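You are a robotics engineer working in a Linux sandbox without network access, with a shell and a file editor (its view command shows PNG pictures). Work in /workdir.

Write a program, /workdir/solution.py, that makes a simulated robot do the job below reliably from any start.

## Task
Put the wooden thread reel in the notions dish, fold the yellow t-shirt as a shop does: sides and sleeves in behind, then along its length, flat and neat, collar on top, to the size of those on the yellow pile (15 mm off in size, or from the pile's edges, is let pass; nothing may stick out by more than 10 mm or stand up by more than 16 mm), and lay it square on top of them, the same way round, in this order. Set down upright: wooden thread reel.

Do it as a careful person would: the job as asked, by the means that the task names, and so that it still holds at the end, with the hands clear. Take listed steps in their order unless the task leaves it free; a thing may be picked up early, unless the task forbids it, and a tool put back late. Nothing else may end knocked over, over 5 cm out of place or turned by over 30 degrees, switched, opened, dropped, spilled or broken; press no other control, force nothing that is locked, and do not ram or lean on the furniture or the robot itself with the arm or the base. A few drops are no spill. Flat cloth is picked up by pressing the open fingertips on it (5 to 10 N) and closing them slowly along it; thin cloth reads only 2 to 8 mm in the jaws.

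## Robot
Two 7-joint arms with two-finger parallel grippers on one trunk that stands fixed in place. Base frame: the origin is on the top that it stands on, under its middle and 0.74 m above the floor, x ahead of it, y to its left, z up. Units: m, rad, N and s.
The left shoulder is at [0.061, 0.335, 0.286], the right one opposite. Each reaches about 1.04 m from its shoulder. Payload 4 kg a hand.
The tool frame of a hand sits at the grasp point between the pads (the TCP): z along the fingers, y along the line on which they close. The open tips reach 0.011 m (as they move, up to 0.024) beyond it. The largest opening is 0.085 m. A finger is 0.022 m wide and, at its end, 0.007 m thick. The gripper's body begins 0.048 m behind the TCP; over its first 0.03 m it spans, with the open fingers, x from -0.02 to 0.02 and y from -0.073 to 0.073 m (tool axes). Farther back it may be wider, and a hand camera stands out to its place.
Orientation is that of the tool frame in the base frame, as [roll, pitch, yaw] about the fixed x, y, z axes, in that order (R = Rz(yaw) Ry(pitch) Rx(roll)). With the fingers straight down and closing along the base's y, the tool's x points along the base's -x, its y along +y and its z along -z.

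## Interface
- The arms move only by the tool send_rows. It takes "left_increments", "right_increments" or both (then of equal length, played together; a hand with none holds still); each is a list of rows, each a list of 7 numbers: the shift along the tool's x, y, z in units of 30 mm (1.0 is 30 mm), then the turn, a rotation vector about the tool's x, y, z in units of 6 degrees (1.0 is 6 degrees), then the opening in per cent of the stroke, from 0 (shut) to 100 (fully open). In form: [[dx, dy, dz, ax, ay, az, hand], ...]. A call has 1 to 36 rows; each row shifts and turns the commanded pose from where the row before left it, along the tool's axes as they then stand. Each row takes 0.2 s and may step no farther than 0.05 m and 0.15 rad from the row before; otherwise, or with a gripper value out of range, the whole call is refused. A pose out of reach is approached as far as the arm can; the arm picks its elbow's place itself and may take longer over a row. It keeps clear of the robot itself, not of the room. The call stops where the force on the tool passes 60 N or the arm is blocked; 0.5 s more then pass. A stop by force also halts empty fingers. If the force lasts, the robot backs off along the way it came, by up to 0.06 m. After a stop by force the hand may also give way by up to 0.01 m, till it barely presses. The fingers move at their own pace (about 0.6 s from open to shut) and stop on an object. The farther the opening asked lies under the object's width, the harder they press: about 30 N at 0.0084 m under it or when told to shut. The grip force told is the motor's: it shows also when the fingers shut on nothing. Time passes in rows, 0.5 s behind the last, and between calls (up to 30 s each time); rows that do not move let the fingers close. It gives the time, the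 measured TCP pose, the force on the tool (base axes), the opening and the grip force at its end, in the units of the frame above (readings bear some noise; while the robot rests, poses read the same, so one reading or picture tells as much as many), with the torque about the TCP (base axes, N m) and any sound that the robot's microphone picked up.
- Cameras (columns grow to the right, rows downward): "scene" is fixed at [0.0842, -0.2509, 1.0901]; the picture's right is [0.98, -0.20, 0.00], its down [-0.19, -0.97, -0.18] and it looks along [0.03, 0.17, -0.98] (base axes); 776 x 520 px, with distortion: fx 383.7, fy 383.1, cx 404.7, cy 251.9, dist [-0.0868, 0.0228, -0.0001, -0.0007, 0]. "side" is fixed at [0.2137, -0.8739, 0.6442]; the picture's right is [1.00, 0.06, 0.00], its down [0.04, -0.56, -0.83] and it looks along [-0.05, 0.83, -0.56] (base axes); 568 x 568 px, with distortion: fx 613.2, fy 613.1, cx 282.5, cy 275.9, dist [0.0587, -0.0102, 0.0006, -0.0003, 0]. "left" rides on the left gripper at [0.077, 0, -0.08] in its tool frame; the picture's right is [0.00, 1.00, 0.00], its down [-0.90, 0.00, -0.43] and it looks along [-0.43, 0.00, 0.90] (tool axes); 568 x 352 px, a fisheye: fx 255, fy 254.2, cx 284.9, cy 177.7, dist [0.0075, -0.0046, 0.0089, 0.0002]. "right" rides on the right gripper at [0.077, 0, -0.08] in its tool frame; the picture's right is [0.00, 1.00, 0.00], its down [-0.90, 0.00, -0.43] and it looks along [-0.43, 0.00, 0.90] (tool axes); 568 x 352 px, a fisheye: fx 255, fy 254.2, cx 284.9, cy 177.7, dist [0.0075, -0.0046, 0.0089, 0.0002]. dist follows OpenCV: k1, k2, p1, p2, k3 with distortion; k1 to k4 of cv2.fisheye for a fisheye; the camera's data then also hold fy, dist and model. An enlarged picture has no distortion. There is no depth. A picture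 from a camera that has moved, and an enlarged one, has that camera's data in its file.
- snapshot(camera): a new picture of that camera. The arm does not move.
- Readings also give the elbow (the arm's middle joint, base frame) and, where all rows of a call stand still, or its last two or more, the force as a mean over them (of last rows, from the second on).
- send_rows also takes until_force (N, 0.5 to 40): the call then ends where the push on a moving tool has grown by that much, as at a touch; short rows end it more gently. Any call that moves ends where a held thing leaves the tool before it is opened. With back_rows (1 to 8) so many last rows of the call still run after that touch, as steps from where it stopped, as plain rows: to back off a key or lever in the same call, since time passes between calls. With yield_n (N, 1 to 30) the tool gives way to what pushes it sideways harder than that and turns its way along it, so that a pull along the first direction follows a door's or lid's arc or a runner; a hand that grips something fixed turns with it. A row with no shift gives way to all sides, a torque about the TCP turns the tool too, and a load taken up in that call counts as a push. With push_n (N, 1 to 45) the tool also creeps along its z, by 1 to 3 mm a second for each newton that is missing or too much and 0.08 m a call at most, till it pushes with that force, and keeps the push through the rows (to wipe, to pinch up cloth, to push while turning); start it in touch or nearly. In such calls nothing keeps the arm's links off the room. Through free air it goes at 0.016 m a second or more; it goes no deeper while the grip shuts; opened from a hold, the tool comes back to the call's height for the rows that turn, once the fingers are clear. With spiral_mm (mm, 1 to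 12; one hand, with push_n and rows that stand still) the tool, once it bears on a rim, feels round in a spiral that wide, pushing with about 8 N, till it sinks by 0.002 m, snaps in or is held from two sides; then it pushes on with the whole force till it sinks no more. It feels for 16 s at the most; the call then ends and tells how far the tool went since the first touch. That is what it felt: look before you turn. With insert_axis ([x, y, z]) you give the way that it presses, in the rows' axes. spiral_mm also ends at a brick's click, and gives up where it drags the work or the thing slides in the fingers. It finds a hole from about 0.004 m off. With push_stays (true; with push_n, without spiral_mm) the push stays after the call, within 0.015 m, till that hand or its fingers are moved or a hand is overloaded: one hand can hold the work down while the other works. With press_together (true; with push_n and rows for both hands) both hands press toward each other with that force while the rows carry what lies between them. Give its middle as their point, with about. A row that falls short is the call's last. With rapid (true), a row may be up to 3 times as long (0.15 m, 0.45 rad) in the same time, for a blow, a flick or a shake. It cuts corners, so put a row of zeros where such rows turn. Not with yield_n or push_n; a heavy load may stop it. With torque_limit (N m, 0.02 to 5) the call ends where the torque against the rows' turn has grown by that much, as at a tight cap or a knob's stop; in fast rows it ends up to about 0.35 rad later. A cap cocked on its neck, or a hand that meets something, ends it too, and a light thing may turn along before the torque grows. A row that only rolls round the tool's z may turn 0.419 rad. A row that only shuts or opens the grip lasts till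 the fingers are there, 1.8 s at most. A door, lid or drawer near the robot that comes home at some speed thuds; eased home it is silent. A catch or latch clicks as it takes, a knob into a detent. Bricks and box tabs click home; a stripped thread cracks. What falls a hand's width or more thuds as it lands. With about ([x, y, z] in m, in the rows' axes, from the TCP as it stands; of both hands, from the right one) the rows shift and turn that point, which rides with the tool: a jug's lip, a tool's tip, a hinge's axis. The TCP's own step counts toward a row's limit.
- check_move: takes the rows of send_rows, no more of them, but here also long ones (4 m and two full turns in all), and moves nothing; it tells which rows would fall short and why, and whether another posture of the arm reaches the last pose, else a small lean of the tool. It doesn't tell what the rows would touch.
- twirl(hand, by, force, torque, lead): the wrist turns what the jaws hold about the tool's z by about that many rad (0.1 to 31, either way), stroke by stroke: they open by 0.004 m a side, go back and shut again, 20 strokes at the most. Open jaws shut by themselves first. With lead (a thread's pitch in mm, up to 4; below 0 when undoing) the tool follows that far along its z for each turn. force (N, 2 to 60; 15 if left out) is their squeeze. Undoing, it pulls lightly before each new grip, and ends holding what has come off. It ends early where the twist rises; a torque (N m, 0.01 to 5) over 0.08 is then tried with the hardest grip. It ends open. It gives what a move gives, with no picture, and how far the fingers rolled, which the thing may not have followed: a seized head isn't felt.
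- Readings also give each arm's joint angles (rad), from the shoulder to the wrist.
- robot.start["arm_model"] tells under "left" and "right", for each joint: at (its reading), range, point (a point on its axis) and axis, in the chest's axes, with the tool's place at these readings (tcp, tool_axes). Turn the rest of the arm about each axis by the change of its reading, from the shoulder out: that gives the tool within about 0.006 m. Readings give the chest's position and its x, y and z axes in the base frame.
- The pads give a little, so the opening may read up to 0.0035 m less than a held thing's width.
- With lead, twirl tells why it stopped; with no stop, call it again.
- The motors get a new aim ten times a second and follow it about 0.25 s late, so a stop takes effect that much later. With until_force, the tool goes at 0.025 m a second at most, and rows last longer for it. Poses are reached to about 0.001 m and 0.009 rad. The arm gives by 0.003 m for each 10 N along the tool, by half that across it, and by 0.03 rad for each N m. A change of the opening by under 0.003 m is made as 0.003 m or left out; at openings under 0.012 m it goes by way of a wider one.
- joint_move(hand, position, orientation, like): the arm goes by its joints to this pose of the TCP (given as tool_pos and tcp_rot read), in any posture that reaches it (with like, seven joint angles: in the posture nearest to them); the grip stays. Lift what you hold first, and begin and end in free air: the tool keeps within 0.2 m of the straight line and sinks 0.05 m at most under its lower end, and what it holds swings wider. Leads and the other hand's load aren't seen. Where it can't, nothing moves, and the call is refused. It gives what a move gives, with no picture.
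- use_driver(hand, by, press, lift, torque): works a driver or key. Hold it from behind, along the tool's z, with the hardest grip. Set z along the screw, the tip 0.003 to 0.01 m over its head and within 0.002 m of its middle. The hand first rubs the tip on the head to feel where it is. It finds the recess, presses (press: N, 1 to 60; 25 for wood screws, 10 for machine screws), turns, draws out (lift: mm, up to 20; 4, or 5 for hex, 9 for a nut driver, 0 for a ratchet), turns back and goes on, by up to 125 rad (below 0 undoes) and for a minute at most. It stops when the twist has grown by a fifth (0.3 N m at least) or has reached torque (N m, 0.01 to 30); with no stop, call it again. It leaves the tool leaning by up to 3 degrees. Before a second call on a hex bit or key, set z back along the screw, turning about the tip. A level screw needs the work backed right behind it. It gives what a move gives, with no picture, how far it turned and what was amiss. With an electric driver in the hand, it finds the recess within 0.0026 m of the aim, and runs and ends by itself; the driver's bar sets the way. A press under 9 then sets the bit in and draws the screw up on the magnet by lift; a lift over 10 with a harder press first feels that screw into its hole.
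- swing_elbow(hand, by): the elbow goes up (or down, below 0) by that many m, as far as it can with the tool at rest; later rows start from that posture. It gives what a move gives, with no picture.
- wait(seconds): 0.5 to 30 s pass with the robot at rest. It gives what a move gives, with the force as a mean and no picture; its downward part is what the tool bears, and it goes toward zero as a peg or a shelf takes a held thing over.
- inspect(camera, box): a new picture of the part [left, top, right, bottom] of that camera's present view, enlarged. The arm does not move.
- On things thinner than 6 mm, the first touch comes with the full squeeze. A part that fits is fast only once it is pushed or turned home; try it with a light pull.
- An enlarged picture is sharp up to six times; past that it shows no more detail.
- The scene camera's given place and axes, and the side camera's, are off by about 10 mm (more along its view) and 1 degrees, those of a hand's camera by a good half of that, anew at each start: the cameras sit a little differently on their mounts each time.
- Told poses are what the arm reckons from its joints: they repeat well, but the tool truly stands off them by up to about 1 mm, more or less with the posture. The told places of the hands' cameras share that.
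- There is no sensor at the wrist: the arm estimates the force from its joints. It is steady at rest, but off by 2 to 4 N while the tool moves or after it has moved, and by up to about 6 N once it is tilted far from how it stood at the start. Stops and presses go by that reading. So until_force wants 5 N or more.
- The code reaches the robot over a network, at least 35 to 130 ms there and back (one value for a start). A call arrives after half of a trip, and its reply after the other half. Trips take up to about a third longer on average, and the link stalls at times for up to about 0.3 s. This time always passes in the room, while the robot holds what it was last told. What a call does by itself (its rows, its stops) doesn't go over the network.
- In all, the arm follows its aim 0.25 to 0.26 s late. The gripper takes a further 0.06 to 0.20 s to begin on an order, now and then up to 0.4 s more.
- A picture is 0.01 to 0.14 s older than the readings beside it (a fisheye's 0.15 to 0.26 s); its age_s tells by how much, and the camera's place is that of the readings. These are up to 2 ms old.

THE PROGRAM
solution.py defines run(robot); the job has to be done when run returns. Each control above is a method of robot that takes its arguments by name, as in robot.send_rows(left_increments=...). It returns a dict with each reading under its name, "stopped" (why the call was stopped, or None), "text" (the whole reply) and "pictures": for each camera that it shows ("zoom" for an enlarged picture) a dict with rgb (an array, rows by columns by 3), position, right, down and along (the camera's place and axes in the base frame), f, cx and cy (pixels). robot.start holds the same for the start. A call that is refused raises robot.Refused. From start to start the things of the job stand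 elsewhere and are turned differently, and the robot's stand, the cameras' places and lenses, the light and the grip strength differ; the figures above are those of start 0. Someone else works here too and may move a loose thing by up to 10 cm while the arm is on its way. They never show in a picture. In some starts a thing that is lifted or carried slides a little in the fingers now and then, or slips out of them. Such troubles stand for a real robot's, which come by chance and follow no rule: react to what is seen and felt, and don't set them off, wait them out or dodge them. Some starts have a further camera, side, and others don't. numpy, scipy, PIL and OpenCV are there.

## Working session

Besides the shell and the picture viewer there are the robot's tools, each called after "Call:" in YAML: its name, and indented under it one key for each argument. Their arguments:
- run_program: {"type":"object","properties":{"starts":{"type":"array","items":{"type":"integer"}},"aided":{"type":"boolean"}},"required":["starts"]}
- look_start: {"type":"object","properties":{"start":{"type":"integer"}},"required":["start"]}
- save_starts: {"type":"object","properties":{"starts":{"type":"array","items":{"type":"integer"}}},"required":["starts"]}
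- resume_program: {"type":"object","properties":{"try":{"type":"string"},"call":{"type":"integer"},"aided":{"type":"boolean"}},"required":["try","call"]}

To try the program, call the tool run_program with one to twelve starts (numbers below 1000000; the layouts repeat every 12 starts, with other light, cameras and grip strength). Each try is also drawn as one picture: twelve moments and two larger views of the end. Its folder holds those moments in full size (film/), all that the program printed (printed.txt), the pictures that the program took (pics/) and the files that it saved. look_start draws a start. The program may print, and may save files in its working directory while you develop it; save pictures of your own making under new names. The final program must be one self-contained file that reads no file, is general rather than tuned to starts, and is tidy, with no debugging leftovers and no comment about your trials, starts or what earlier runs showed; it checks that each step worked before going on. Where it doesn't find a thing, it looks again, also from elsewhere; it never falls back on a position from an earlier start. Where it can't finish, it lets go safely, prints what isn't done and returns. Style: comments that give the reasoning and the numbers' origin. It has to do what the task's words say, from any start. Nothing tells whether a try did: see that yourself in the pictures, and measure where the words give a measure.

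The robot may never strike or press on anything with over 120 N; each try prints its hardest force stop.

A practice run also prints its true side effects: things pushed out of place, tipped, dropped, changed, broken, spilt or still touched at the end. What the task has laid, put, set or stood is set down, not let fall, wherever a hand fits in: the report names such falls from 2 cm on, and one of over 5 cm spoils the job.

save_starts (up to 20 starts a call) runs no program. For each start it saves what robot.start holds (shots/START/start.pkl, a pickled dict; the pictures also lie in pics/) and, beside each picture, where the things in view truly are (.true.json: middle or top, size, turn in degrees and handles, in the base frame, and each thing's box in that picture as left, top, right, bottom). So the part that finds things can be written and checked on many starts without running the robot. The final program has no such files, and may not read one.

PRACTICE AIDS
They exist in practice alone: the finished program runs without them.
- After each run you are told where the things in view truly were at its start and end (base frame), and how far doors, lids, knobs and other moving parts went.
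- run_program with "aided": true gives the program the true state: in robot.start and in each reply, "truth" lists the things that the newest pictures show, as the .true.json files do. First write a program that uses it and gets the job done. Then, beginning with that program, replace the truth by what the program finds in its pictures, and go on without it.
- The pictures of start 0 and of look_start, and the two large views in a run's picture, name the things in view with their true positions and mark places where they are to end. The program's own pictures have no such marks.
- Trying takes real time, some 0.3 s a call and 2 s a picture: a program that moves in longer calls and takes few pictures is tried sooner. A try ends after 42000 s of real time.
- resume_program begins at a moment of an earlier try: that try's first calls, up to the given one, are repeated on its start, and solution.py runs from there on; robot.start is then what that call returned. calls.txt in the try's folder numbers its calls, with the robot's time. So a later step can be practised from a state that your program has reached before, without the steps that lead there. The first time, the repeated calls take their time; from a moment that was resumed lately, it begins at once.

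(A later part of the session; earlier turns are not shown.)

```bash
cd /workdir; cat src/a_head.py src/b_motion.py src/d_shirt.py src/h_job.py src/z_log.py dev/e29.py dev/build.sh
```

```text
import re
from itertools import combinations, product

import cv2
import numpy as np
from scipy.optimize import least_squares
from scipy.spatial.transform import Rotation

UP = np.array([0.0, 0.0, 1.0])
X_AXIS, Y_AXIS = np.eye(2)
UPRIGHT = (0.0, 0.0)


class GiveUp(Exception):
    """The job cannot be finished; the text says what is missing."""


class Mishap(Exception):
    """A step went wrong in a way that a new look and another attempt can mend."""


def unit(v):
    v = np.asarray(v, float)
    return v / max(np.linalg.norm(v), 1e-12)


def ray(angle):
    return np.array([np.cos(angle), np.sin(angle)])


def bearing(v):
    return float(np.arctan2(v[1], v[0]))


def left_of(v):
    return np.array([-v[1], v[0]])


def wrap(angle, period=2 * np.pi):
    return (angle + period / 2) % period - period / 2


def at(xy, z):
    return np.array([xy[0], xy[1], z], float)


# --------------------------------------------------------------------------------------------
# Moving the arms
# --------------------------------------------------------------------------------------------

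ROW_TIME, ROW_SHIFT, ROW_TURN, CALL_ROWS = 0.2, 0.045, 0.14, 36   # just inside send_rows' limits
STROKE = 0.085
TIPS = 0.0235       # the shut fingertips stand this far beyond the TCP; aims are for that point


def tip_reach(gap):
    """How far the fingertips stand beyond the TCP: they swing on 57 mm links, which gives the
    stated 11 mm when open and 24 mm when shut."""
    swing = gap / 2 / 0.0572 - 0.09
    return 0.011 + 0.0572 * (np.sqrt(1 - swing ** 2) - 0.758)


class Aim:
    """Where a hand is to go; what is left out stays as it is.

    heading: the side of the tool on which its camera sits (the jaws close across that way).
    lean: how the fingertips lean out of the vertical, a level vector as long as the angle."""

    def __init__(self, pos=None, heading=None, gap=None, lean=None):
        self.pos, self.heading, self.gap, self.lean = pos, heading, gap, lean

    def after(self, old):
        return Aim(*[o if n is None else np.array(n, float) for n, o in (
            (self.pos, old.pos), (self.heading, old.heading), (self.gap, old.gap), (self.lean, old.lean))])

    def toward(self, new, f):
        return Aim(*[o + (n - o) * f for n, o in (
            (new.pos, self.pos), (new.heading, self.heading), (new.gap, self.gap), (new.lean, self.lean))])


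class Hand:
    """One arm, kept with its elbow up in the upright plane through shoulder and wrist."""

    def __init__(self, name, start):
        self.name, self.side = name, 1 if name == "left" else -1
        self.shoulder = np.array([0.06, 0.335 * self.side, 0.286])
        self.upper, self.fore, self.wrist = 0.421, 0.314, 0.309 + TIPS
        self.least_q2 = 0.08 if name == "left" else -0.45     # a wall stands close behind the left elbow
        self.aim = None                 # the last Aim in full
        self.pos = self.rot = None      # the pose that the next row starts from

    def fold(self, pos, along):
        """Joints 2, 4 and 6 and the wrist's bearing, for tool axes `along` (n x 3)."""
        w = pos - self.wrist * along - self.shoulder
        out, span = np.hypot(w[:, 0], w[:, 1]), np.linalg.norm(w, axis=1)
        a, b = self.upper, self.fore
        d = np.clip(span, a - b + 1e-3, a + b - 1e-3)
        q4 = np.pi - np.arccos((a * a + b * b - d * d) / (2 * a * b))
        q2 = np.arctan2(out, w[:, 2]) - np.arccos((a * a + d * d - b * b) / (2 * a * d))
        az = np.arctan2(w[:, 1], w[:, 0])
        s = np.sin(q2 + q4)
        forearm = np.stack([s * np.cos(az), s * np.sin(az), np.cos(q2 + q4)], 1)
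        q6 = np.arccos(np.clip((forearm * along).sum(1), -1, 1))
        return q2, q4, q6, az, span

    def strain(self, pos, leans):
        """How far (m) each lean leaves the arm outside its range: the elbow (2.53 rad at most) needs
        the wrist 0.26 m off, the arm ends at 0.735 m, and the wrist bends by 2.04 rad at most."""
        angle = np.linalg.norm(leans, axis=1)
        along = np.column_stack([leans * np.sinc(angle / np.pi)[:, None], -np.cos(angle)])
        q2, _, q6, _, span = self.fold(pos, along)
        return np.maximum.reduce([0.26 - span, span - 0.715, (q6 - 1.92) * 0.3, (self.least_q2 - q2) * 0.3, 0 * span])

    def rotation(self, aim):
        """The tool's axes for an aim, leaning toward or from the shoulder no more than it has to."""
        extra = np.radians(np.arange(-50.0, 80.0, 0.25))
        leans = aim.lean + extra[:, None] * unit((aim.pos - self.shoulder)[:2])
        lx, ly = leans[np.argmin(self.strain(aim.pos, leans) * 1e3 + np.abs(extra))]
        c, s = ray(aim.heading)
        return Rotation.from_rotvec([ly, -lx, 0]).as_matrix() @ np.array([[c, s, 0], [s, -c, 0], [0, 0, -1]])

    def level_grip(self, pos, heading):
        """An aim whose jaws close level, so that both fingertips bear: it may lean only along its
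        heading, which therefore swerves where the reach asks for it."""
        angles = np.radians(np.arange(-40.0, 40.5, 1.0))
        best = None
        for swerve in np.radians(np.arange(-90, 90, 5)):
            leans = angles[:, None] * ray(heading + swerve)
            cost = self.strain(pos, leans) * 1e3 + np.abs(angles) + 2 * abs(swerve)
            if best is None or cost.min() < best[0]:
                best = cost.min(), Aim(pos, heading + swerve, None, leans[cost.argmin()])
        return best[1]

    def posture(self, aim):
        rot = self.rotation(aim)
        q2, q4, q6, az, _ = (float(v[0]) for v in self.fold(aim.pos, rot[None, :, 2]))
        return [-self.side * az, q2, 0.0, q4, 0.0, q6, -self.side * float(wrap(aim.heading - az))]

    def heading_for(self, pos, closing):
        """Of the two headings that close the jaws along this bearing, the one farther from the
        last joint's stop (which lies where the camera faces the arm's own base)."""
        az = bearing(pos[:2] - self.shoulder[:2])
        return az + wrap(closing + np.pi / 2 - az, np.pi)


class Arms:
    def __init__(self, robot):
        self.robot, self.reply = robot, robot.start
        self.left, self.right = Hand("left", robot.start), Hand("right", robot.start)
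        for hand in (self.left, self.right):
            hand.pos, hand.rot = self.measured(hand)
            hand.aim = Aim(hand.pos, bearing(hand.rot[:, 0]), self.gap(hand), np.zeros(2))

    def measured(self, hand):
        """Where the fingertips are, and the tool's axes."""
        rot = Rotation.from_euler("xyz", self.reply[hand.name + "_tcp_rot"]).as_matrix()
        return np.array(self.reply[hand.name + "_tool_pos"], float) + TIPS * rot[:, 2], rot

    def gap(self, hand):
        return float(np.clip(self.reply[hand.name + "_finger_gap"], 0, STROKE))

    def force(self, hand):
        return np.array(self.reply[hand.name + "_force"], float)

    def jump(self, hand, aim):
        """Go to an aim by the joints, into the standard posture. True if the arm went."""
        aim = aim.after(hand.aim)
        rot = hand.rotation(aim)
        try:
            self.reply = self.robot.joint_move(
                hand=hand.name, position=[float(v) for v in aim.pos - TIPS * rot[:, 2]], like=hand.posture(aim),
                orientation=[float(v) for v in Rotation.from_matrix(rot).as_euler("xyz")])
        except self.robot.Refused:
            LOG.w('REFUSED jump')  #DEV
            return False
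        hand.pos, hand.rot = self.measured(hand)
        hand.aim = Aim(hand.pos, aim.heading, None, aim.lean).after(hand.aim)
        LOG.reply(self, 'jump', [hand])  #DEV
        return True

    def settle(self, hand):
        """The elbow wanders in the course of many rows; bring it back before it gets in the way."""
        if np.abs(np.subtract(self.reply[hand.name + "_joint angles"], hand.posture(hand.aim))).max() > 0.35:
            self.jump(hand, Aim())

    def in_reach(self, call):
        """Rows that the arms cannot follow may throw them into another posture, so ask first."""
        text = self.robot.check_move(**call)["text"]
        if 'short' in text: LOG.w('CHECK', text[:400])  #DEV
        return all(float(m) < 0.012 and float(rad) < 0.15 for m, rad in re.findall(r"short by ([\d.]+) m and ([\d.]+) rad", text))

    def go(self, *legs, checked=False, **options):
        """Play legs one after another. A leg is a dict of hands and their aims, with "speed"
        (m/s) or "time" (s) if it is to be slower than the rows allow. True if all hands arrived."""
        hands = [h for h in (self.left, self.right) if any(h in leg for leg in legs)]
        aims = {h: h.aim for h in hands}
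        poses = {h: (h.pos, h.rot) for h in hands}
        rows = {h: [] for h in hands}
        for leg in legs:
            ends = {h: leg.get(h, Aim()).after(aims[h]) for h in hands}
            longest = max(np.linalg.norm(ends[h].pos - aims[h].pos) for h in hands)
            step = min(ROW_SHIFT, leg.get("speed", 1.0) * ROW_TIME)
            count = max(1, int(np.ceil(longest / step - 1e-6)), round(leg.get("time", 0) / ROW_TIME))
            for i in range(1, count + 1):
                mids = {h: aims[h].toward(ends[h], i / count) for h in hands}
                turns = {h: Rotation.from_matrix(poses[h][1].T @ h.rotation(mids[h])).as_rotvec() for h in hands}
                shifts = {h: mids[h].pos - poses[h][0] for h in hands}
                parts = int(np.ceil(max(max(np.linalg.norm(turns[h]) / ROW_TURN,
                                            np.linalg.norm(shifts[h]) / (ROW_SHIFT + 0.001), 1) for h in hands)))
                for h in hands:
                    pos, rot = poses[h]
                    for _ in range(parts):
                        turned = rot @ Rotation.from_rotvec(turns[h] / parts).as_matrix()
                        shift = shifts[h] / parts - TIPS * (turned[:, 2] - rot[:, 2])
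                        rows[h].append([float(v) for v in (*(rot.T @ shift / 0.03),
                                                           *(turns[h] / parts / np.radians(6)),
                                                           np.clip(mids[h].gap / STROKE * 100, 0, 100))])
                        rot = turned
                    poses[h] = mids[h].pos, rot
            aims = ends
        total = len(rows[hands[0]])
        calls = [{h.name + "_increments": rows[h][i:i + CALL_ROWS] for h in hands} for i in range(0, total, CALL_ROWS)]
        if checked and not self.in_reach(calls[0]):
            return False
        for call in calls:
            self.reply = self.robot.send_rows(**call, **options)
            if self.reply["stopped"]:
                break
        arrived = not self.reply["stopped"]
        for h in hands:
            h.aim, (h.pos, h.rot) = aims[h], poses[h]
            pos, rot = self.measured(h)
            # Pressed on something, the tool stands off its order by 0.3 mm for each newton.
            push = self.force(h) @ rot[:, 2]
            order = pos - rot[:, 2] * push * 0.0003 if push < -4 else pos
            off = np.linalg.norm(order - h.pos)
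            arrived &= off < 0.012
            if off > 0.002 or Rotation.from_matrix(rot.T @ h.rot).magnitude() > 0.02 or "until_force" in options:
                h.pos, h.rot = order, rot
                h.aim = Aim(order).after(h.aim)
        LOG.reply(self, f'go {total} rows {options} arrived={arrived}', hands)  #DEV
        return arrived

    def must(self, *legs, **options):
        if not self.go(*legs, **options):
            raise Mishap(self.reply["stopped"] or "a hand does not get to its place")


# --------------------------------------------------------------------------------------------
# The shirt's shape
# --------------------------------------------------------------------------------------------

# Half the outline of the shirt when it lies open (m): across from its middle, and up from the
# top of the collar. Neck, collar's end, shoulder, the sleeve's two corners, armpit, hem.
HALF_SHIRT = np.array([(0.0, -0.018), (0.03, -0.014), (0.052, 0.0), (0.127, -0.042), (0.228, -0.105),
                       (0.187, -0.175), (0.140, -0.160), (0.137, -0.390)])
SHIRT = np.vstack([HALF_SHIRT, HALF_SHIRT[:0:-1] * [-1, 1]])
SHIRT_MIDDLE = np.array([0.0, -0.19])


def outside_by(polygon, points):
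    """The distance of points from a polygon's outline, below zero inside."""
    a, edge = polygon, np.roll(polygon, -1, 0) - polygon
    d = points[:, None] - a
    f = np.clip((d * edge).sum(-1) / (edge ** 2).sum(-1), 0, 1)
    distance = np.linalg.norm(d - f[..., None] * edge, axis=-1).min(1)
    spans = (d[..., 1] >= 0) != (d[..., 1] >= edge[:, 1])
    crossed = spans & ((d[..., 0] * edge[:, 1] - d[..., 1] * edge[:, 0]) * edge[:, 1] < 0)
    return np.where(crossed.sum(1) % 2 == 1, -distance, distance)


class Lie:
    """How the shirt lies, if it is open but for one straight fold: the place of the collar's top,
    the bearing from hem to collar, and the fold's line (its inward normal and offset)."""

    def __init__(self, values):
        self.values = np.array(values, float)
        self.origin, self.up = self.values[:2], ray(self.values[2])
        self.across = -left_of(self.up)
        self.normal, self.offset = ray(self.values[3]), self.values[4]
        self.match = 0.0

    def spread(self, own):
        """Where points of the shirt would lie without the fold."""
        return self.origin + np.asarray(own, float) @ np.array([self.across, self.up])

    def own(self, points):
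        return (points - self.origin) @ np.array([self.across, self.up]).T

    def depth(self, points):
        return points @ self.normal - self.offset

    def mirrored(self, points):
        return points - 2 * self.depth(points)[..., None] * self.normal

    def place(self, own):
        points = self.spread(own)
        return np.where(self.depth(points)[..., None] < 0, self.mirrored(points), points)

    def pointer(self, own, way):
        """Where a point of the shirt lies, and where a way from it points."""
        point, ahead = self.place([own, np.add(own, np.multiply(way, 0.002))])
        return point, unit(ahead - point)

    def layers(self, points):
        """How far points lie outside the open part and outside the part folded over."""
        return outside_by(SHIRT, self.own(points)), outside_by(SHIRT, self.own(self.mirrored(points)))

    def outside(self, points):
        return np.maximum(np.minimum(*self.layers(points)), -self.depth(points))


def rough_lies(points, normal, offset):
    """The best pose on a 6 mm raster for a given fold line, by trying every turn and shift."""
    res, wide, deep = 0.006, 160, 84
    along = -left_of(normal)
    start = points.mean(0) @ along - wide / 2 * res
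    cells = np.floor(np.column_stack([points @ along - start, points @ normal - offset]) / res).astype(int)
    seen = np.zeros((deep, wide), np.float32)
    seen[np.clip(cells[:, 1], 0, deep - 1), np.clip(cells[:, 0], 0, wide - 1)] = 1
    spectrum, area, best = np.fft.rfft(seen), seen.sum(), []
    for turn in np.radians(np.arange(0, 360, 6)):
        up = ray(turn)
        corners = (SHIRT - SHIRT_MIDDLE) @ np.array([-left_of(up), up]) / res + [wide / 2 - 0.5, deep + 41.5]
        shape = cv2.fillPoly(np.zeros((2 * deep + 42, wide), np.uint8), [np.round(corners * 16).astype(np.int32)], 1, shift=4)
        shape = cv2.erode(shape, np.ones((2, 2), np.uint8)) > 0      # fillPoly draws half a cell too wide
        depths = np.arange(0, 42, 2)
        folded = np.array([shape[deep + 42 - k:2 * deep + 42 - k] | shape[42 - k:deep + 42 - k][::-1] for k in depths], np.float32)
        common = np.fft.irfft((np.conj(np.fft.rfft(folded)) * spectrum).sum(1), wide)
        match = common / (area + folded.sum((1, 2))[:, None] - common)
        k, shift = np.unravel_index(match.argmax(), match.shape)
        middle = along * (start + (shift + wide / 2) % wide * res) + normal * (offset + depths[k] * res)
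        up = along * up[0] + normal * up[1]
        best.append((match.max(), [*(middle - up * SHIRT_MIDDLE[1]), bearing(up), bearing(normal), offset]))
    peaks = [b for i, b in enumerate(best) if b[0] >= max(best[i - 1][0], best[(i + 1) % len(best)][0])]
    return sorted(peaks, key=lambda b: -b[0])[:3]


def fit_lie(view):
    """The once folded shirt that covers the cloth in a view best. The shirt is laid by its fold,
    so that is the long side of the outline which faces the robot, taken with and without its sag."""
    guesses, hull = [], cv2.convexHull(view.cloth.astype(np.float32))
    for sag in (0.008, 0.03):
        corners = cv2.approxPolyDP(hull, sag, True)[:, 0].astype(float)
        sides = np.roll(corners, -1, 0) - corners
        i = sides[:, 1].argmin()
        normal = left_of(unit(sides[i]))
        guesses += rough_lies(view.cloth, normal, np.percentile(view.cloth @ normal, 1))
    lies = []
    for _, guess in sorted(guesses, key=lambda g: -g[0])[:4]:
        lie = Lie(least_squares(lambda v: Lie(v).outside(view.outline), guess, loss="soft_l1", f_scale=0.003,
                                x_scale=[1, 1, 5, 5, 1], max_nfev=30).x)
        lie.match = view.overlap(lie.outside)
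        lies.append(lie)
    return max(lies, key=lambda lie: lie.match)


# --------------------------------------------------------------------------------------------
# The job
# --------------------------------------------------------------------------------------------

class Job:
    def __init__(self, robot):
        self.arms = Arms(robot)
        self.eyes = Eyes(robot, self.arms)
        self.stower, self.tailor = ReelStower(self.arms, self.eyes), Tailor(self.arms, self.eyes, None)

    def get_ready(self):
        """Bring both arms into their working posture, and learn how their cameras sit."""
        arms, eyes, left, right = self.arms, self.eyes, self.arms.left, self.arms.right
        aims = {left: Aim((0.30, 0.20, 0.30), 0.0, STROKE, UPRIGHT), right: RIGHT_LOOKS}
        for _ in range(2):      # one arm may have to make way for the other
            aims = {hand: aim for hand, aim in aims.items() if not arms.jump(hand, aim)}
        if aims:
            arms.go(aims)
        table = np.array([0.22, 0.12, 0.0])
        eyes.calibrate(left, [eyes.take(left)] + eyes.tour(left, [eyes.aim(table, h) for h in (-1.75, -0.45, 0.95)]))

    def find_pile(self, calibrate=False):
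        """Measure the pile from three sides with the right hand's camera."""
        arms, eyes, right = self.arms, self.eyes, self.arms.right
        arms.go({arms.left: LEFT_ASIDE, right: RIGHT_LOOKS})
        pictures = eyes.tour(right, [Aim((0.31, -0.40, 0.22), -1.5, STROKE, UPRIGHT), RIGHT_LOOKS]) if calibrate else []
        rough = self.tailor.pile
        for vantage in ((0.27, 0.05, 0.3), (0.27, 0.15, 0.33), (0.25, -0.1, 0.33), (0.32, 0.1, 0.36)):
            rough = rough or spot_pile(eyes.tour(right, [Aim(vantage, 0.0, STROKE, UPRIGHT)])[0])
            if rough:
                sides = eyes.circle(right, rough)
                if calibrate:
                    sides = eyes.calibrate(right, pictures + sides)[-3:]
                pile, rough = measure_pile(sides, rough), None
                if pile:
                    LOG.w('pile', pile.middle, np.degrees(bearing(pile.up)) - 90, eyes.seats.values())  #DEV
                    self.tailor.pile = pile
                    arms.go({right: Aim((0.32, -0.1, 0.3), 0.0, STROKE, UPRIGHT)})
                    return
        raise GiveUp("the pile was not found")

    def do_shirt(self):
        """Fold the shirt and lay it on the pile; what does not come out right is begun anew."""
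        tailor = self.tailor
        while True:
            try:
                tailor.make_strip()
                LOG.step('length')  #DEV
                tailor.fold_length()
                self.find_pile()        # it may have been moved meanwhile
                LOG.step('pile')  #DEV
                tailor.lay_on_pile()
                if tailor.flatten():
                    return
                LOG.step('OFF')  #DEV
                tailor.take_off()
            except Mishap as mishap:
                LOG.step(f'MISHAP {mishap}')  #DEV
                tailor.put_down()

    def run(self):
        to_do = ["put the reel in the dish", "fold the shirt and lay it on the pile"]
        try:
            self.get_ready()
            self.stower.run()
            to_do.pop(0)
            self.find_pile(calibrate=True)
            self.do_shirt()
            to_do = ["keep the reel standing in the dish"]
            self.arms.go({self.arms.right: RIGHT_LOOKS})
            self.stower.run()
        except (GiveUp, Mishap, self.arms.robot.Refused) as reason:
            print(f"Not done: {'; '.join(to_do)} ({reason}).")
            self.tailor.put_down()
        self.arms.go({self.arms.left: LEFT_WAITS, self.arms.right: RIGHT_LOOKS})


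def run(robot):
    Job(robot).run()

import time as _t
class _Log:
    def __init__(s): s.t0=_t.time(); s.n=0; s.f=None
    def w(s,*a):
        with open('log.txt','a') as f: print(*a,file=f)
    def reply(s,A,what,hands):
        r=A.reply; s.w(f"[{r['clock']:.1f} r{_t.time()-s.t0:.0f}] {what} {r['stopped'] or ''}")
        for l in r['text'].split('\n'):
            if l.strip() and not l.startswith(('clock','left_','right_','chest','left joints allow','right joints allow')): s.w('    >>',l[:300])
        for h in hands:
            n=h.name; s.w(f"    {n[0].upper()} {np.round(r[n+'_tool_pos'],3).tolist()} F{r[n+'_force']} gap {r[n+'_finger_gap']*1000:.1f} gf {r[n+'_grasp_force']} q{np.round(r[n+'_joint angles'],2).tolist()}")
    def truth(s,r,name='yellow t-shirt'):
        for t in (r.get('truth') or []):
            if t.get('name')==name: return t
    def img(s,name,im):
        s.n+=1; cv2.imwrite(f'd{s.n:02d}_{name}.jpg',np.ascontiguousarray(im[:,:,::-1]) if im.ndim==3 else im,[1,92])
LOG=_Log()
_W=(255,255,255)
_DENSE=np.vstack([np.linspace(a,b,20) for a,b in zip(SHIRT,np.roll(SHIRT,-1,0))])
def _seen(r):
    t=LOG.truth(r)
    if t: LOG.t=t; LOG.w('    T',t['own_corners'],'neck',t['neck'],'open',t['lies_open'],'top',t['top_z'],t['corners'])
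def _draw(view,pts=(),lie=None):
    plan=view.plan; im=plan.rgb.copy()
    c,_=cv2.findContours(view.mask.astype(np.uint8),cv2.RETR_LIST,cv2.CHAIN_APPROX_NONE); cv2.drawContours(im,c,-1,(0,90,255),1)
    if lie is not None: cv2.polylines(im,[np.round(plan.pixel(lie.place(_DENSE))).astype(np.int32)],True,(255,0,255),1)
    marks=[(p,_W) for p in pts]
    if LOG.t: marks+=list(zip(LOG.t['own_corners']+[LOG.t['neck']],[(255,0,0),(255,0,255),(0,160,0),(0,255,255),(0,0,0)]))
    for p,col in marks: cv2.circle(im,tuple(int(round(v)) for v in plan.pixel(p)),3,col,1)
    return im[::-1,::-1]
def _view(view): LOG.img('v',_draw(view))
def _mark(view,aims,lie=None): LOG.n-=1; LOG.img('v',_draw(view,[a.pos for a in aims.values()],lie))
def _step(t): LOG.steps.append(t[:60]); LOG.w('STEP',t)
def _side(T):
    if LOG.zoom: LOG.w('    T ZOOM'); LOG.seen(T.arms.robot.inspect(camera='side',box=[60,160,460,560]))
LOG.t=None; LOG.steps=[]; LOG.zoom=False
LOG.seen,LOG.view,LOG.mark,LOG.step,LOG.side=_seen,_view,_mark,_step,_side

LOG.lie=None; LOG.until=800
def _limit(T):
    if T.arms.reply['clock']>LOG.until: raise GiveUp('time')
def _stack(T,S,tag='pats'):
    t=LOG.t; pile=T.pile; mm=lambda p:(pile.own(np.array(p[:2]))*1000).round().astype(int).tolist()
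    LOG.w('N',tag,'over',(S.overhang*1000).round(),'print',S.print is not None and (S.print*1000).round(),'med/top',round(S.median,4),round(S.top,4),len(S.heights),'peaks',np.round(S.peaks(Pile.TOP+0.027),3).tolist())
    if t: LOG.w('N  true',[mm(p) for p in t['own_corners']+[t['neck']]],t['top_z'],[mm(p) for p in t['corners']]); LOG.w('FULL',t)
LOG.limit,LOG.stack,LOG.survey=_limit,_stack,lambda T,tag:_stack(T,T.survey(),tag)
def run(robot):
    Job(robot).run()
    LOG.w('STEP END'); print(''.join(s[0] for s in LOG.steps))
#!/bin/bash
# build.sh experiment.py : library parts + log + experiment -> solution.py
cd /workdir; cat src/[a-y]_*.py src/z_log.py "$@" > solution.py; python3 -m py_compile solution.py && echo built
```

```bash
cd /workdir
cat dev/steps.py dev/rows2.py; python3 dev/steps.py 033 2>&1 | head -230 | cut -c1-200
```

```text
import sys,glob,re
for r in sorted(glob.glob(f'/workdir/runs/{sys.argv[1]}_*')):
    o=[]
    for l in open(r+'/log.txt'):
        if l.startswith('lie'):
            m=re.search(r'\(np.float64\(([\d.]+)\), array\(\[([^\]]*)\]',l); a=float(l.split()[1])
            o.append(f'[{a*1000:.0f}'+(f' {float(m[1]):.2f} {float(m[2].split(",")[2])*57.3:.0f}' if m else '')+']')
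        elif l.startswith('STEP'): o.append(l[5:50].strip() if l[5] in 'ME' else l[5])
        elif l.startswith('span'): o.append(f'{float(l.split()[1])*100:.0f}')
        elif l.startswith('REPINCH'): o.append('R')
        elif l.startswith(('CHECK','REFUSED')): o.append('!')
    print(r.split('start')[1],''.join(o))
# rows2.py TRY starts [width] [only looks]: debug views of some starts
import sys,glob,cv2,numpy as np
w=int(sys.argv[3]) if len(sys.argv)>3 else 200
rows=[]
for s in sys.argv[2].split(','):
    r=f'/workdir/runs/{sys.argv[1]}_start{s}'; row=[]
    for f in sorted(glob.glob(r+'/d*.jpg')):
        im=cv2.imread(f); H,W=im.shape[:2]; im=cv2.resize(im[int(H*.08):int(H*.82),int(W*.25):int(W*.97)],(w,int(w*.66)),interpolation=cv2.INTER_AREA)
        cv2.putText(im,s+':'+f.split('/')[-1][1:3],(2,11),0,0.4,(0,0,0),1); row.append(im)
    n=1700//w
    rows+=[row[i:i+n] for i in range(0,len(row),n)]
n=max(map(len,rows)); cv2.imwrite('/workdir/pics/a.png',np.vstack([np.hstack(r+[np.zeros_like(r[0])]*(n-len(r))) for r in rows]))
24 [27]hEND
25 [29]hRRRMISHAP the fingers get no firm hold of the cl[29]h[40]ta31[73 0.85 -114]c[89 0.95 -80]c[88 0.95 -82]c[87 0.96 -81]c[87 0.95 -83]c[84 0.95 -82]c[84 0.94 -82]c[81 0.95 -81]Va35[66 0.86 -116]s
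26 [29]hRRRMISHAP the fingers get no firm hold of the cl[29]h[44]ta33[76 0.86 -70]s[99 0.94 -84]c[93 0.97 -81]flpEND
27 [26]h[33]ta36[49 0.81 -98]va28[28]va48[82 0.94 -35]s!MISHAP a hand does not get to its place[82 0.95 -35]s!MISHAP a hand does not get to its place[60 0.65 -36]va!MISHAP a hand does not get to its p
28 [28]h[37]ta29[52 0.75 88]va28[42]va36[65 0.84 47]Va39[63 0.90 -57]s[49 0.64 54]vaRR42MISHAP the cloth is no longer in the fingers[35]va48[78 0.91 -58]s[93 0.93 -79]c[90 0.97 -83]c[88 0.96 -81]c[88 
29 [27]h[26]h[42]ta46[73 0.92 -49]s[72 0.76 63]va40[85 0.93 173]d46[76 0.95 -51]s[88 0.86 -77]c[93 0.96 -86]c[91 0.97 -81]flpREND
30 [28]h[25]h[36]ta30[52 0.77 149]va43[64 0.90 -61]s[96 0.95 -83]c[92 0.97 -82]c[89 0.96 -81]c[88 0.96 -81]c[89 0.95 -81]c[84 0.96 -80]c[86 0.95 -80]Va37[67 0.90 -84]s[94 0.92 -83]c[87 0.95 -77]c[83 0
31 [27]h[38]ta29[56 0.77 -17]va34[72 0.87 -175]d42[50 0.70 -152]va35[84 0.88 -174]d45[41]va42[79 0.94 166]d44[68 0.92 -56]s[92 0.91 -78]c[93 0.96 -83]c[90 0.97 -81]c[90 0.97 -82]flpO[33]ta48[73 0.88 1
32 [30]hRRRMISHAP the fingers get no firm hold of the cl[30]h[38]ta25!MISHAP stopped in row 4 (right hand): the arm[21]vaMISHAP a hand does not get to its place[44]va46[79 0.91 -48]s[92 0.92 -79]c[92 
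33 [28]h[41]ta26[64 0.83 -101]s[96 0.92 -79]c[85 0.95 -78]c[84 0.95 -79]c[84 0.94 -82]c[81 0.93 -80]c[80 0.93 -81]c[80 0.92 -81]Va30[50 0.77 -95]va45[87 0.94 166]d40[69 0.92 -58]s[90 0.86 -77]c[96 0.9
34 [29]h[38]ta31[69 0.81 -116]va43[88 0.93 180]d48[75 0.93 -48]s[87 0.87 -75]c[95 0.97 -85]c[92 0.97 -83]c[91 0.96 -85]c[90 0.96 -85]c[89 0.97 -85]flpO[35]h[44]ta35[53 0.80 147]va45[87 0.93 172]d48[73
35 [27]h[37]ta28[65 0.84 -54]Va42[65 0.89 -126]s[73 0.83 -102]s[101 0.91 -69]s[96 0.94 -74]c[89 0.96 -80]flpEND
```

```bash
cd /workdir; python3 dev/steps.py 033 | sed 's/MISHAP /M:/g' | cut -c1-700; python3 dev/rows2.py 033 24,25,26 200; cat runs/033_start24/printed.txt
```

```text
24 [27]hEND
25 [29]hRRRM:the fingers get no firm hold of the cl[29]h[40]ta31[73 0.85 -114]c[89 0.95 -80]c[88 0.95 -82]c[87 0.96 -81]c[87 0.95 -83]c[84 0.95 -82]c[84 0.94 -82]c[81 0.95 -81]Va35[66 0.86 -116]s[97 0.91 -86]c[83 0.93 -82]c[82 0.94 -83]c[79 0.92 -82]c[78 0.92 -84]c[80 0.91 -82]c[76 0.90 -83]Va43[76 0.92 -47]s[82 0.84 -71]va43[89 0.95 166]d47[70 0.90 -62]s[92 0.92 -79]c[90 0.96 -81]flpEND
26 [29]hRRRM:the fingers get no firm hold of the cl[29]h[44]ta33[76 0.86 -70]s[99 0.94 -84]c[93 0.97 -81]flpEND
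27 [26]h[33]ta36[49 0.81 -98]va28[28]va48[82 0.94 -35]s!M:a hand does not get to its place[82 0.95 -35]s!M:a hand does not get to its place[60 0.65 -36]va!M:a hand does not get to its place[45]va38[67 0.85 -181]Va42[64 0.88 -130]s[56 0.75 94]va41[57 0.80 88]va38[84 0.93 -111]c[87 0.97 -79]c[86 0.97 -79]c[84 0.96 -81]c[82 0.94 -80]c[82 0.94 -83]c[80 0.93 -80]c[77 0.91 -82]Va40[65 0.88 -125]s[56 0.79 93]va40END
28 [28]h[37]ta29[52 0.75 88]va28[42]va36[65 0.84 47]Va39[63 0.90 -57]s[49 0.64 54]vaRR42M:the cloth is no longer in the fingers[35]va48[78 0.91 -58]s[93 0.93 -79]c[90 0.97 -83]c[88 0.96 -81]c[88 0.96 -82]c[86 0.96 -79]c[86 0.96 -81]c[87 0.94 -83]Va36M:the cloth is no longer in the fingers[41]va43[61 0.85 96]Va45[86 0.93 166]d45END
29 [27]h[26]h[42]ta46[73 0.92 -49]s[72 0.76 63]va40[85 0.93 173]d46[76 0.95 -51]s[88 0.86 -77]c[93 0.96 -86]c[91 0.97 -81]flpREND
30 [28]h[25]h[36]ta30[52 0.77 149]va43[64 0.90 -61]s[96 0.95 -83]c[92 0.97 -82]c[89 0.96 -81]c[88 0.96 -81]c[89 0.95 -81]c[84 0.96 -80]c[86 0.95 -80]Va37[67 0.90 -84]s[94 0.92 -83]c[87 0.95 -77]c[83 0.95 -76]c[83 0.94 -80]c[80 0.93 -81]c[80 0.92 -82]c[79 0.92 -79]Va29[47]va38[88 0.92 177]d44[60 0.81 -62]va46[85 0.93 162]d47[65 0.85 -47]s!M:a hand does not get to its placeEND
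31 [27]h[38]ta29[56 0.77 -17]va34[72 0.87 -175]d42[50 0.70 -152]va35[84 0.88 -174]d45[41]va42[79 0.94 166]d44[68 0.92 -56]s[92 0.91 -78]c[93 0.96 -83]c[90 0.97 -81]c[90 0.97 -82]flpO[33]ta48[73 0.88 19]va31[73 0.90 81]Va46END
32 [30]hRRRM:the fingers get no firm hold of the cl[30]h[38]ta25!M:stopped in row 4 (right hand): the arm[21]vaM:a hand does not get to its place[44]va46[79 0.91 -48]s[92 0.92 -79]c[92 0.96 -83]c[89 0.96 -80]flpO[34]h[45]ta28[61 0.79 97]va43[66 0.90 25]Va36[57 0.79 -57]va38[81 0.93 176]d43[47]va35[80 0.94 173]d41[41]va45END
33 [28]h[41]ta26[64 0.83 -101]s[96 0.92 -79]c[85 0.95 -78]c[84 0.95 -79]c[84 0.94 -82]c[81 0.93 -80]c[80 0.93 -81]c[80 0.92 -81]Va30[50 0.77 -95]va45[87 0.94 166]d40[69 0.92 -58]s[90 0.86 -77]c[96 0.97 -81]c[91 0.97 -82]flpEND
34 [29]h[38]ta31[69 0.81 -116]va43[88 0.93 180]d48[75 0.93 -48]s[87 0.87 -75]c[95 0.97 -85]c[92 0.97 -83]c[91 0.96 -85]c[90 0.96 -85]c[89 0.97 -85]flpO[35]h[44]ta35[53 0.80 147]va45[87 0.93 172]d48[73 0.91 -57]s[94 0.92 -79]c[93 0.97 -84]c[89 0.96 -83]c[89 0.96 -85]c[86 0.96 -82]cEND
35 [27]h[37]ta28[65 0.84 -54]Va42[65 0.89 -126]s[73 0.83 -102]s[101 0.91 -69]s[96 0.94 -74]c[89 0.96 -80]flpEND
Not done: fold the shirt and lay it on the pile (the shirt was not found on the table).
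h
```

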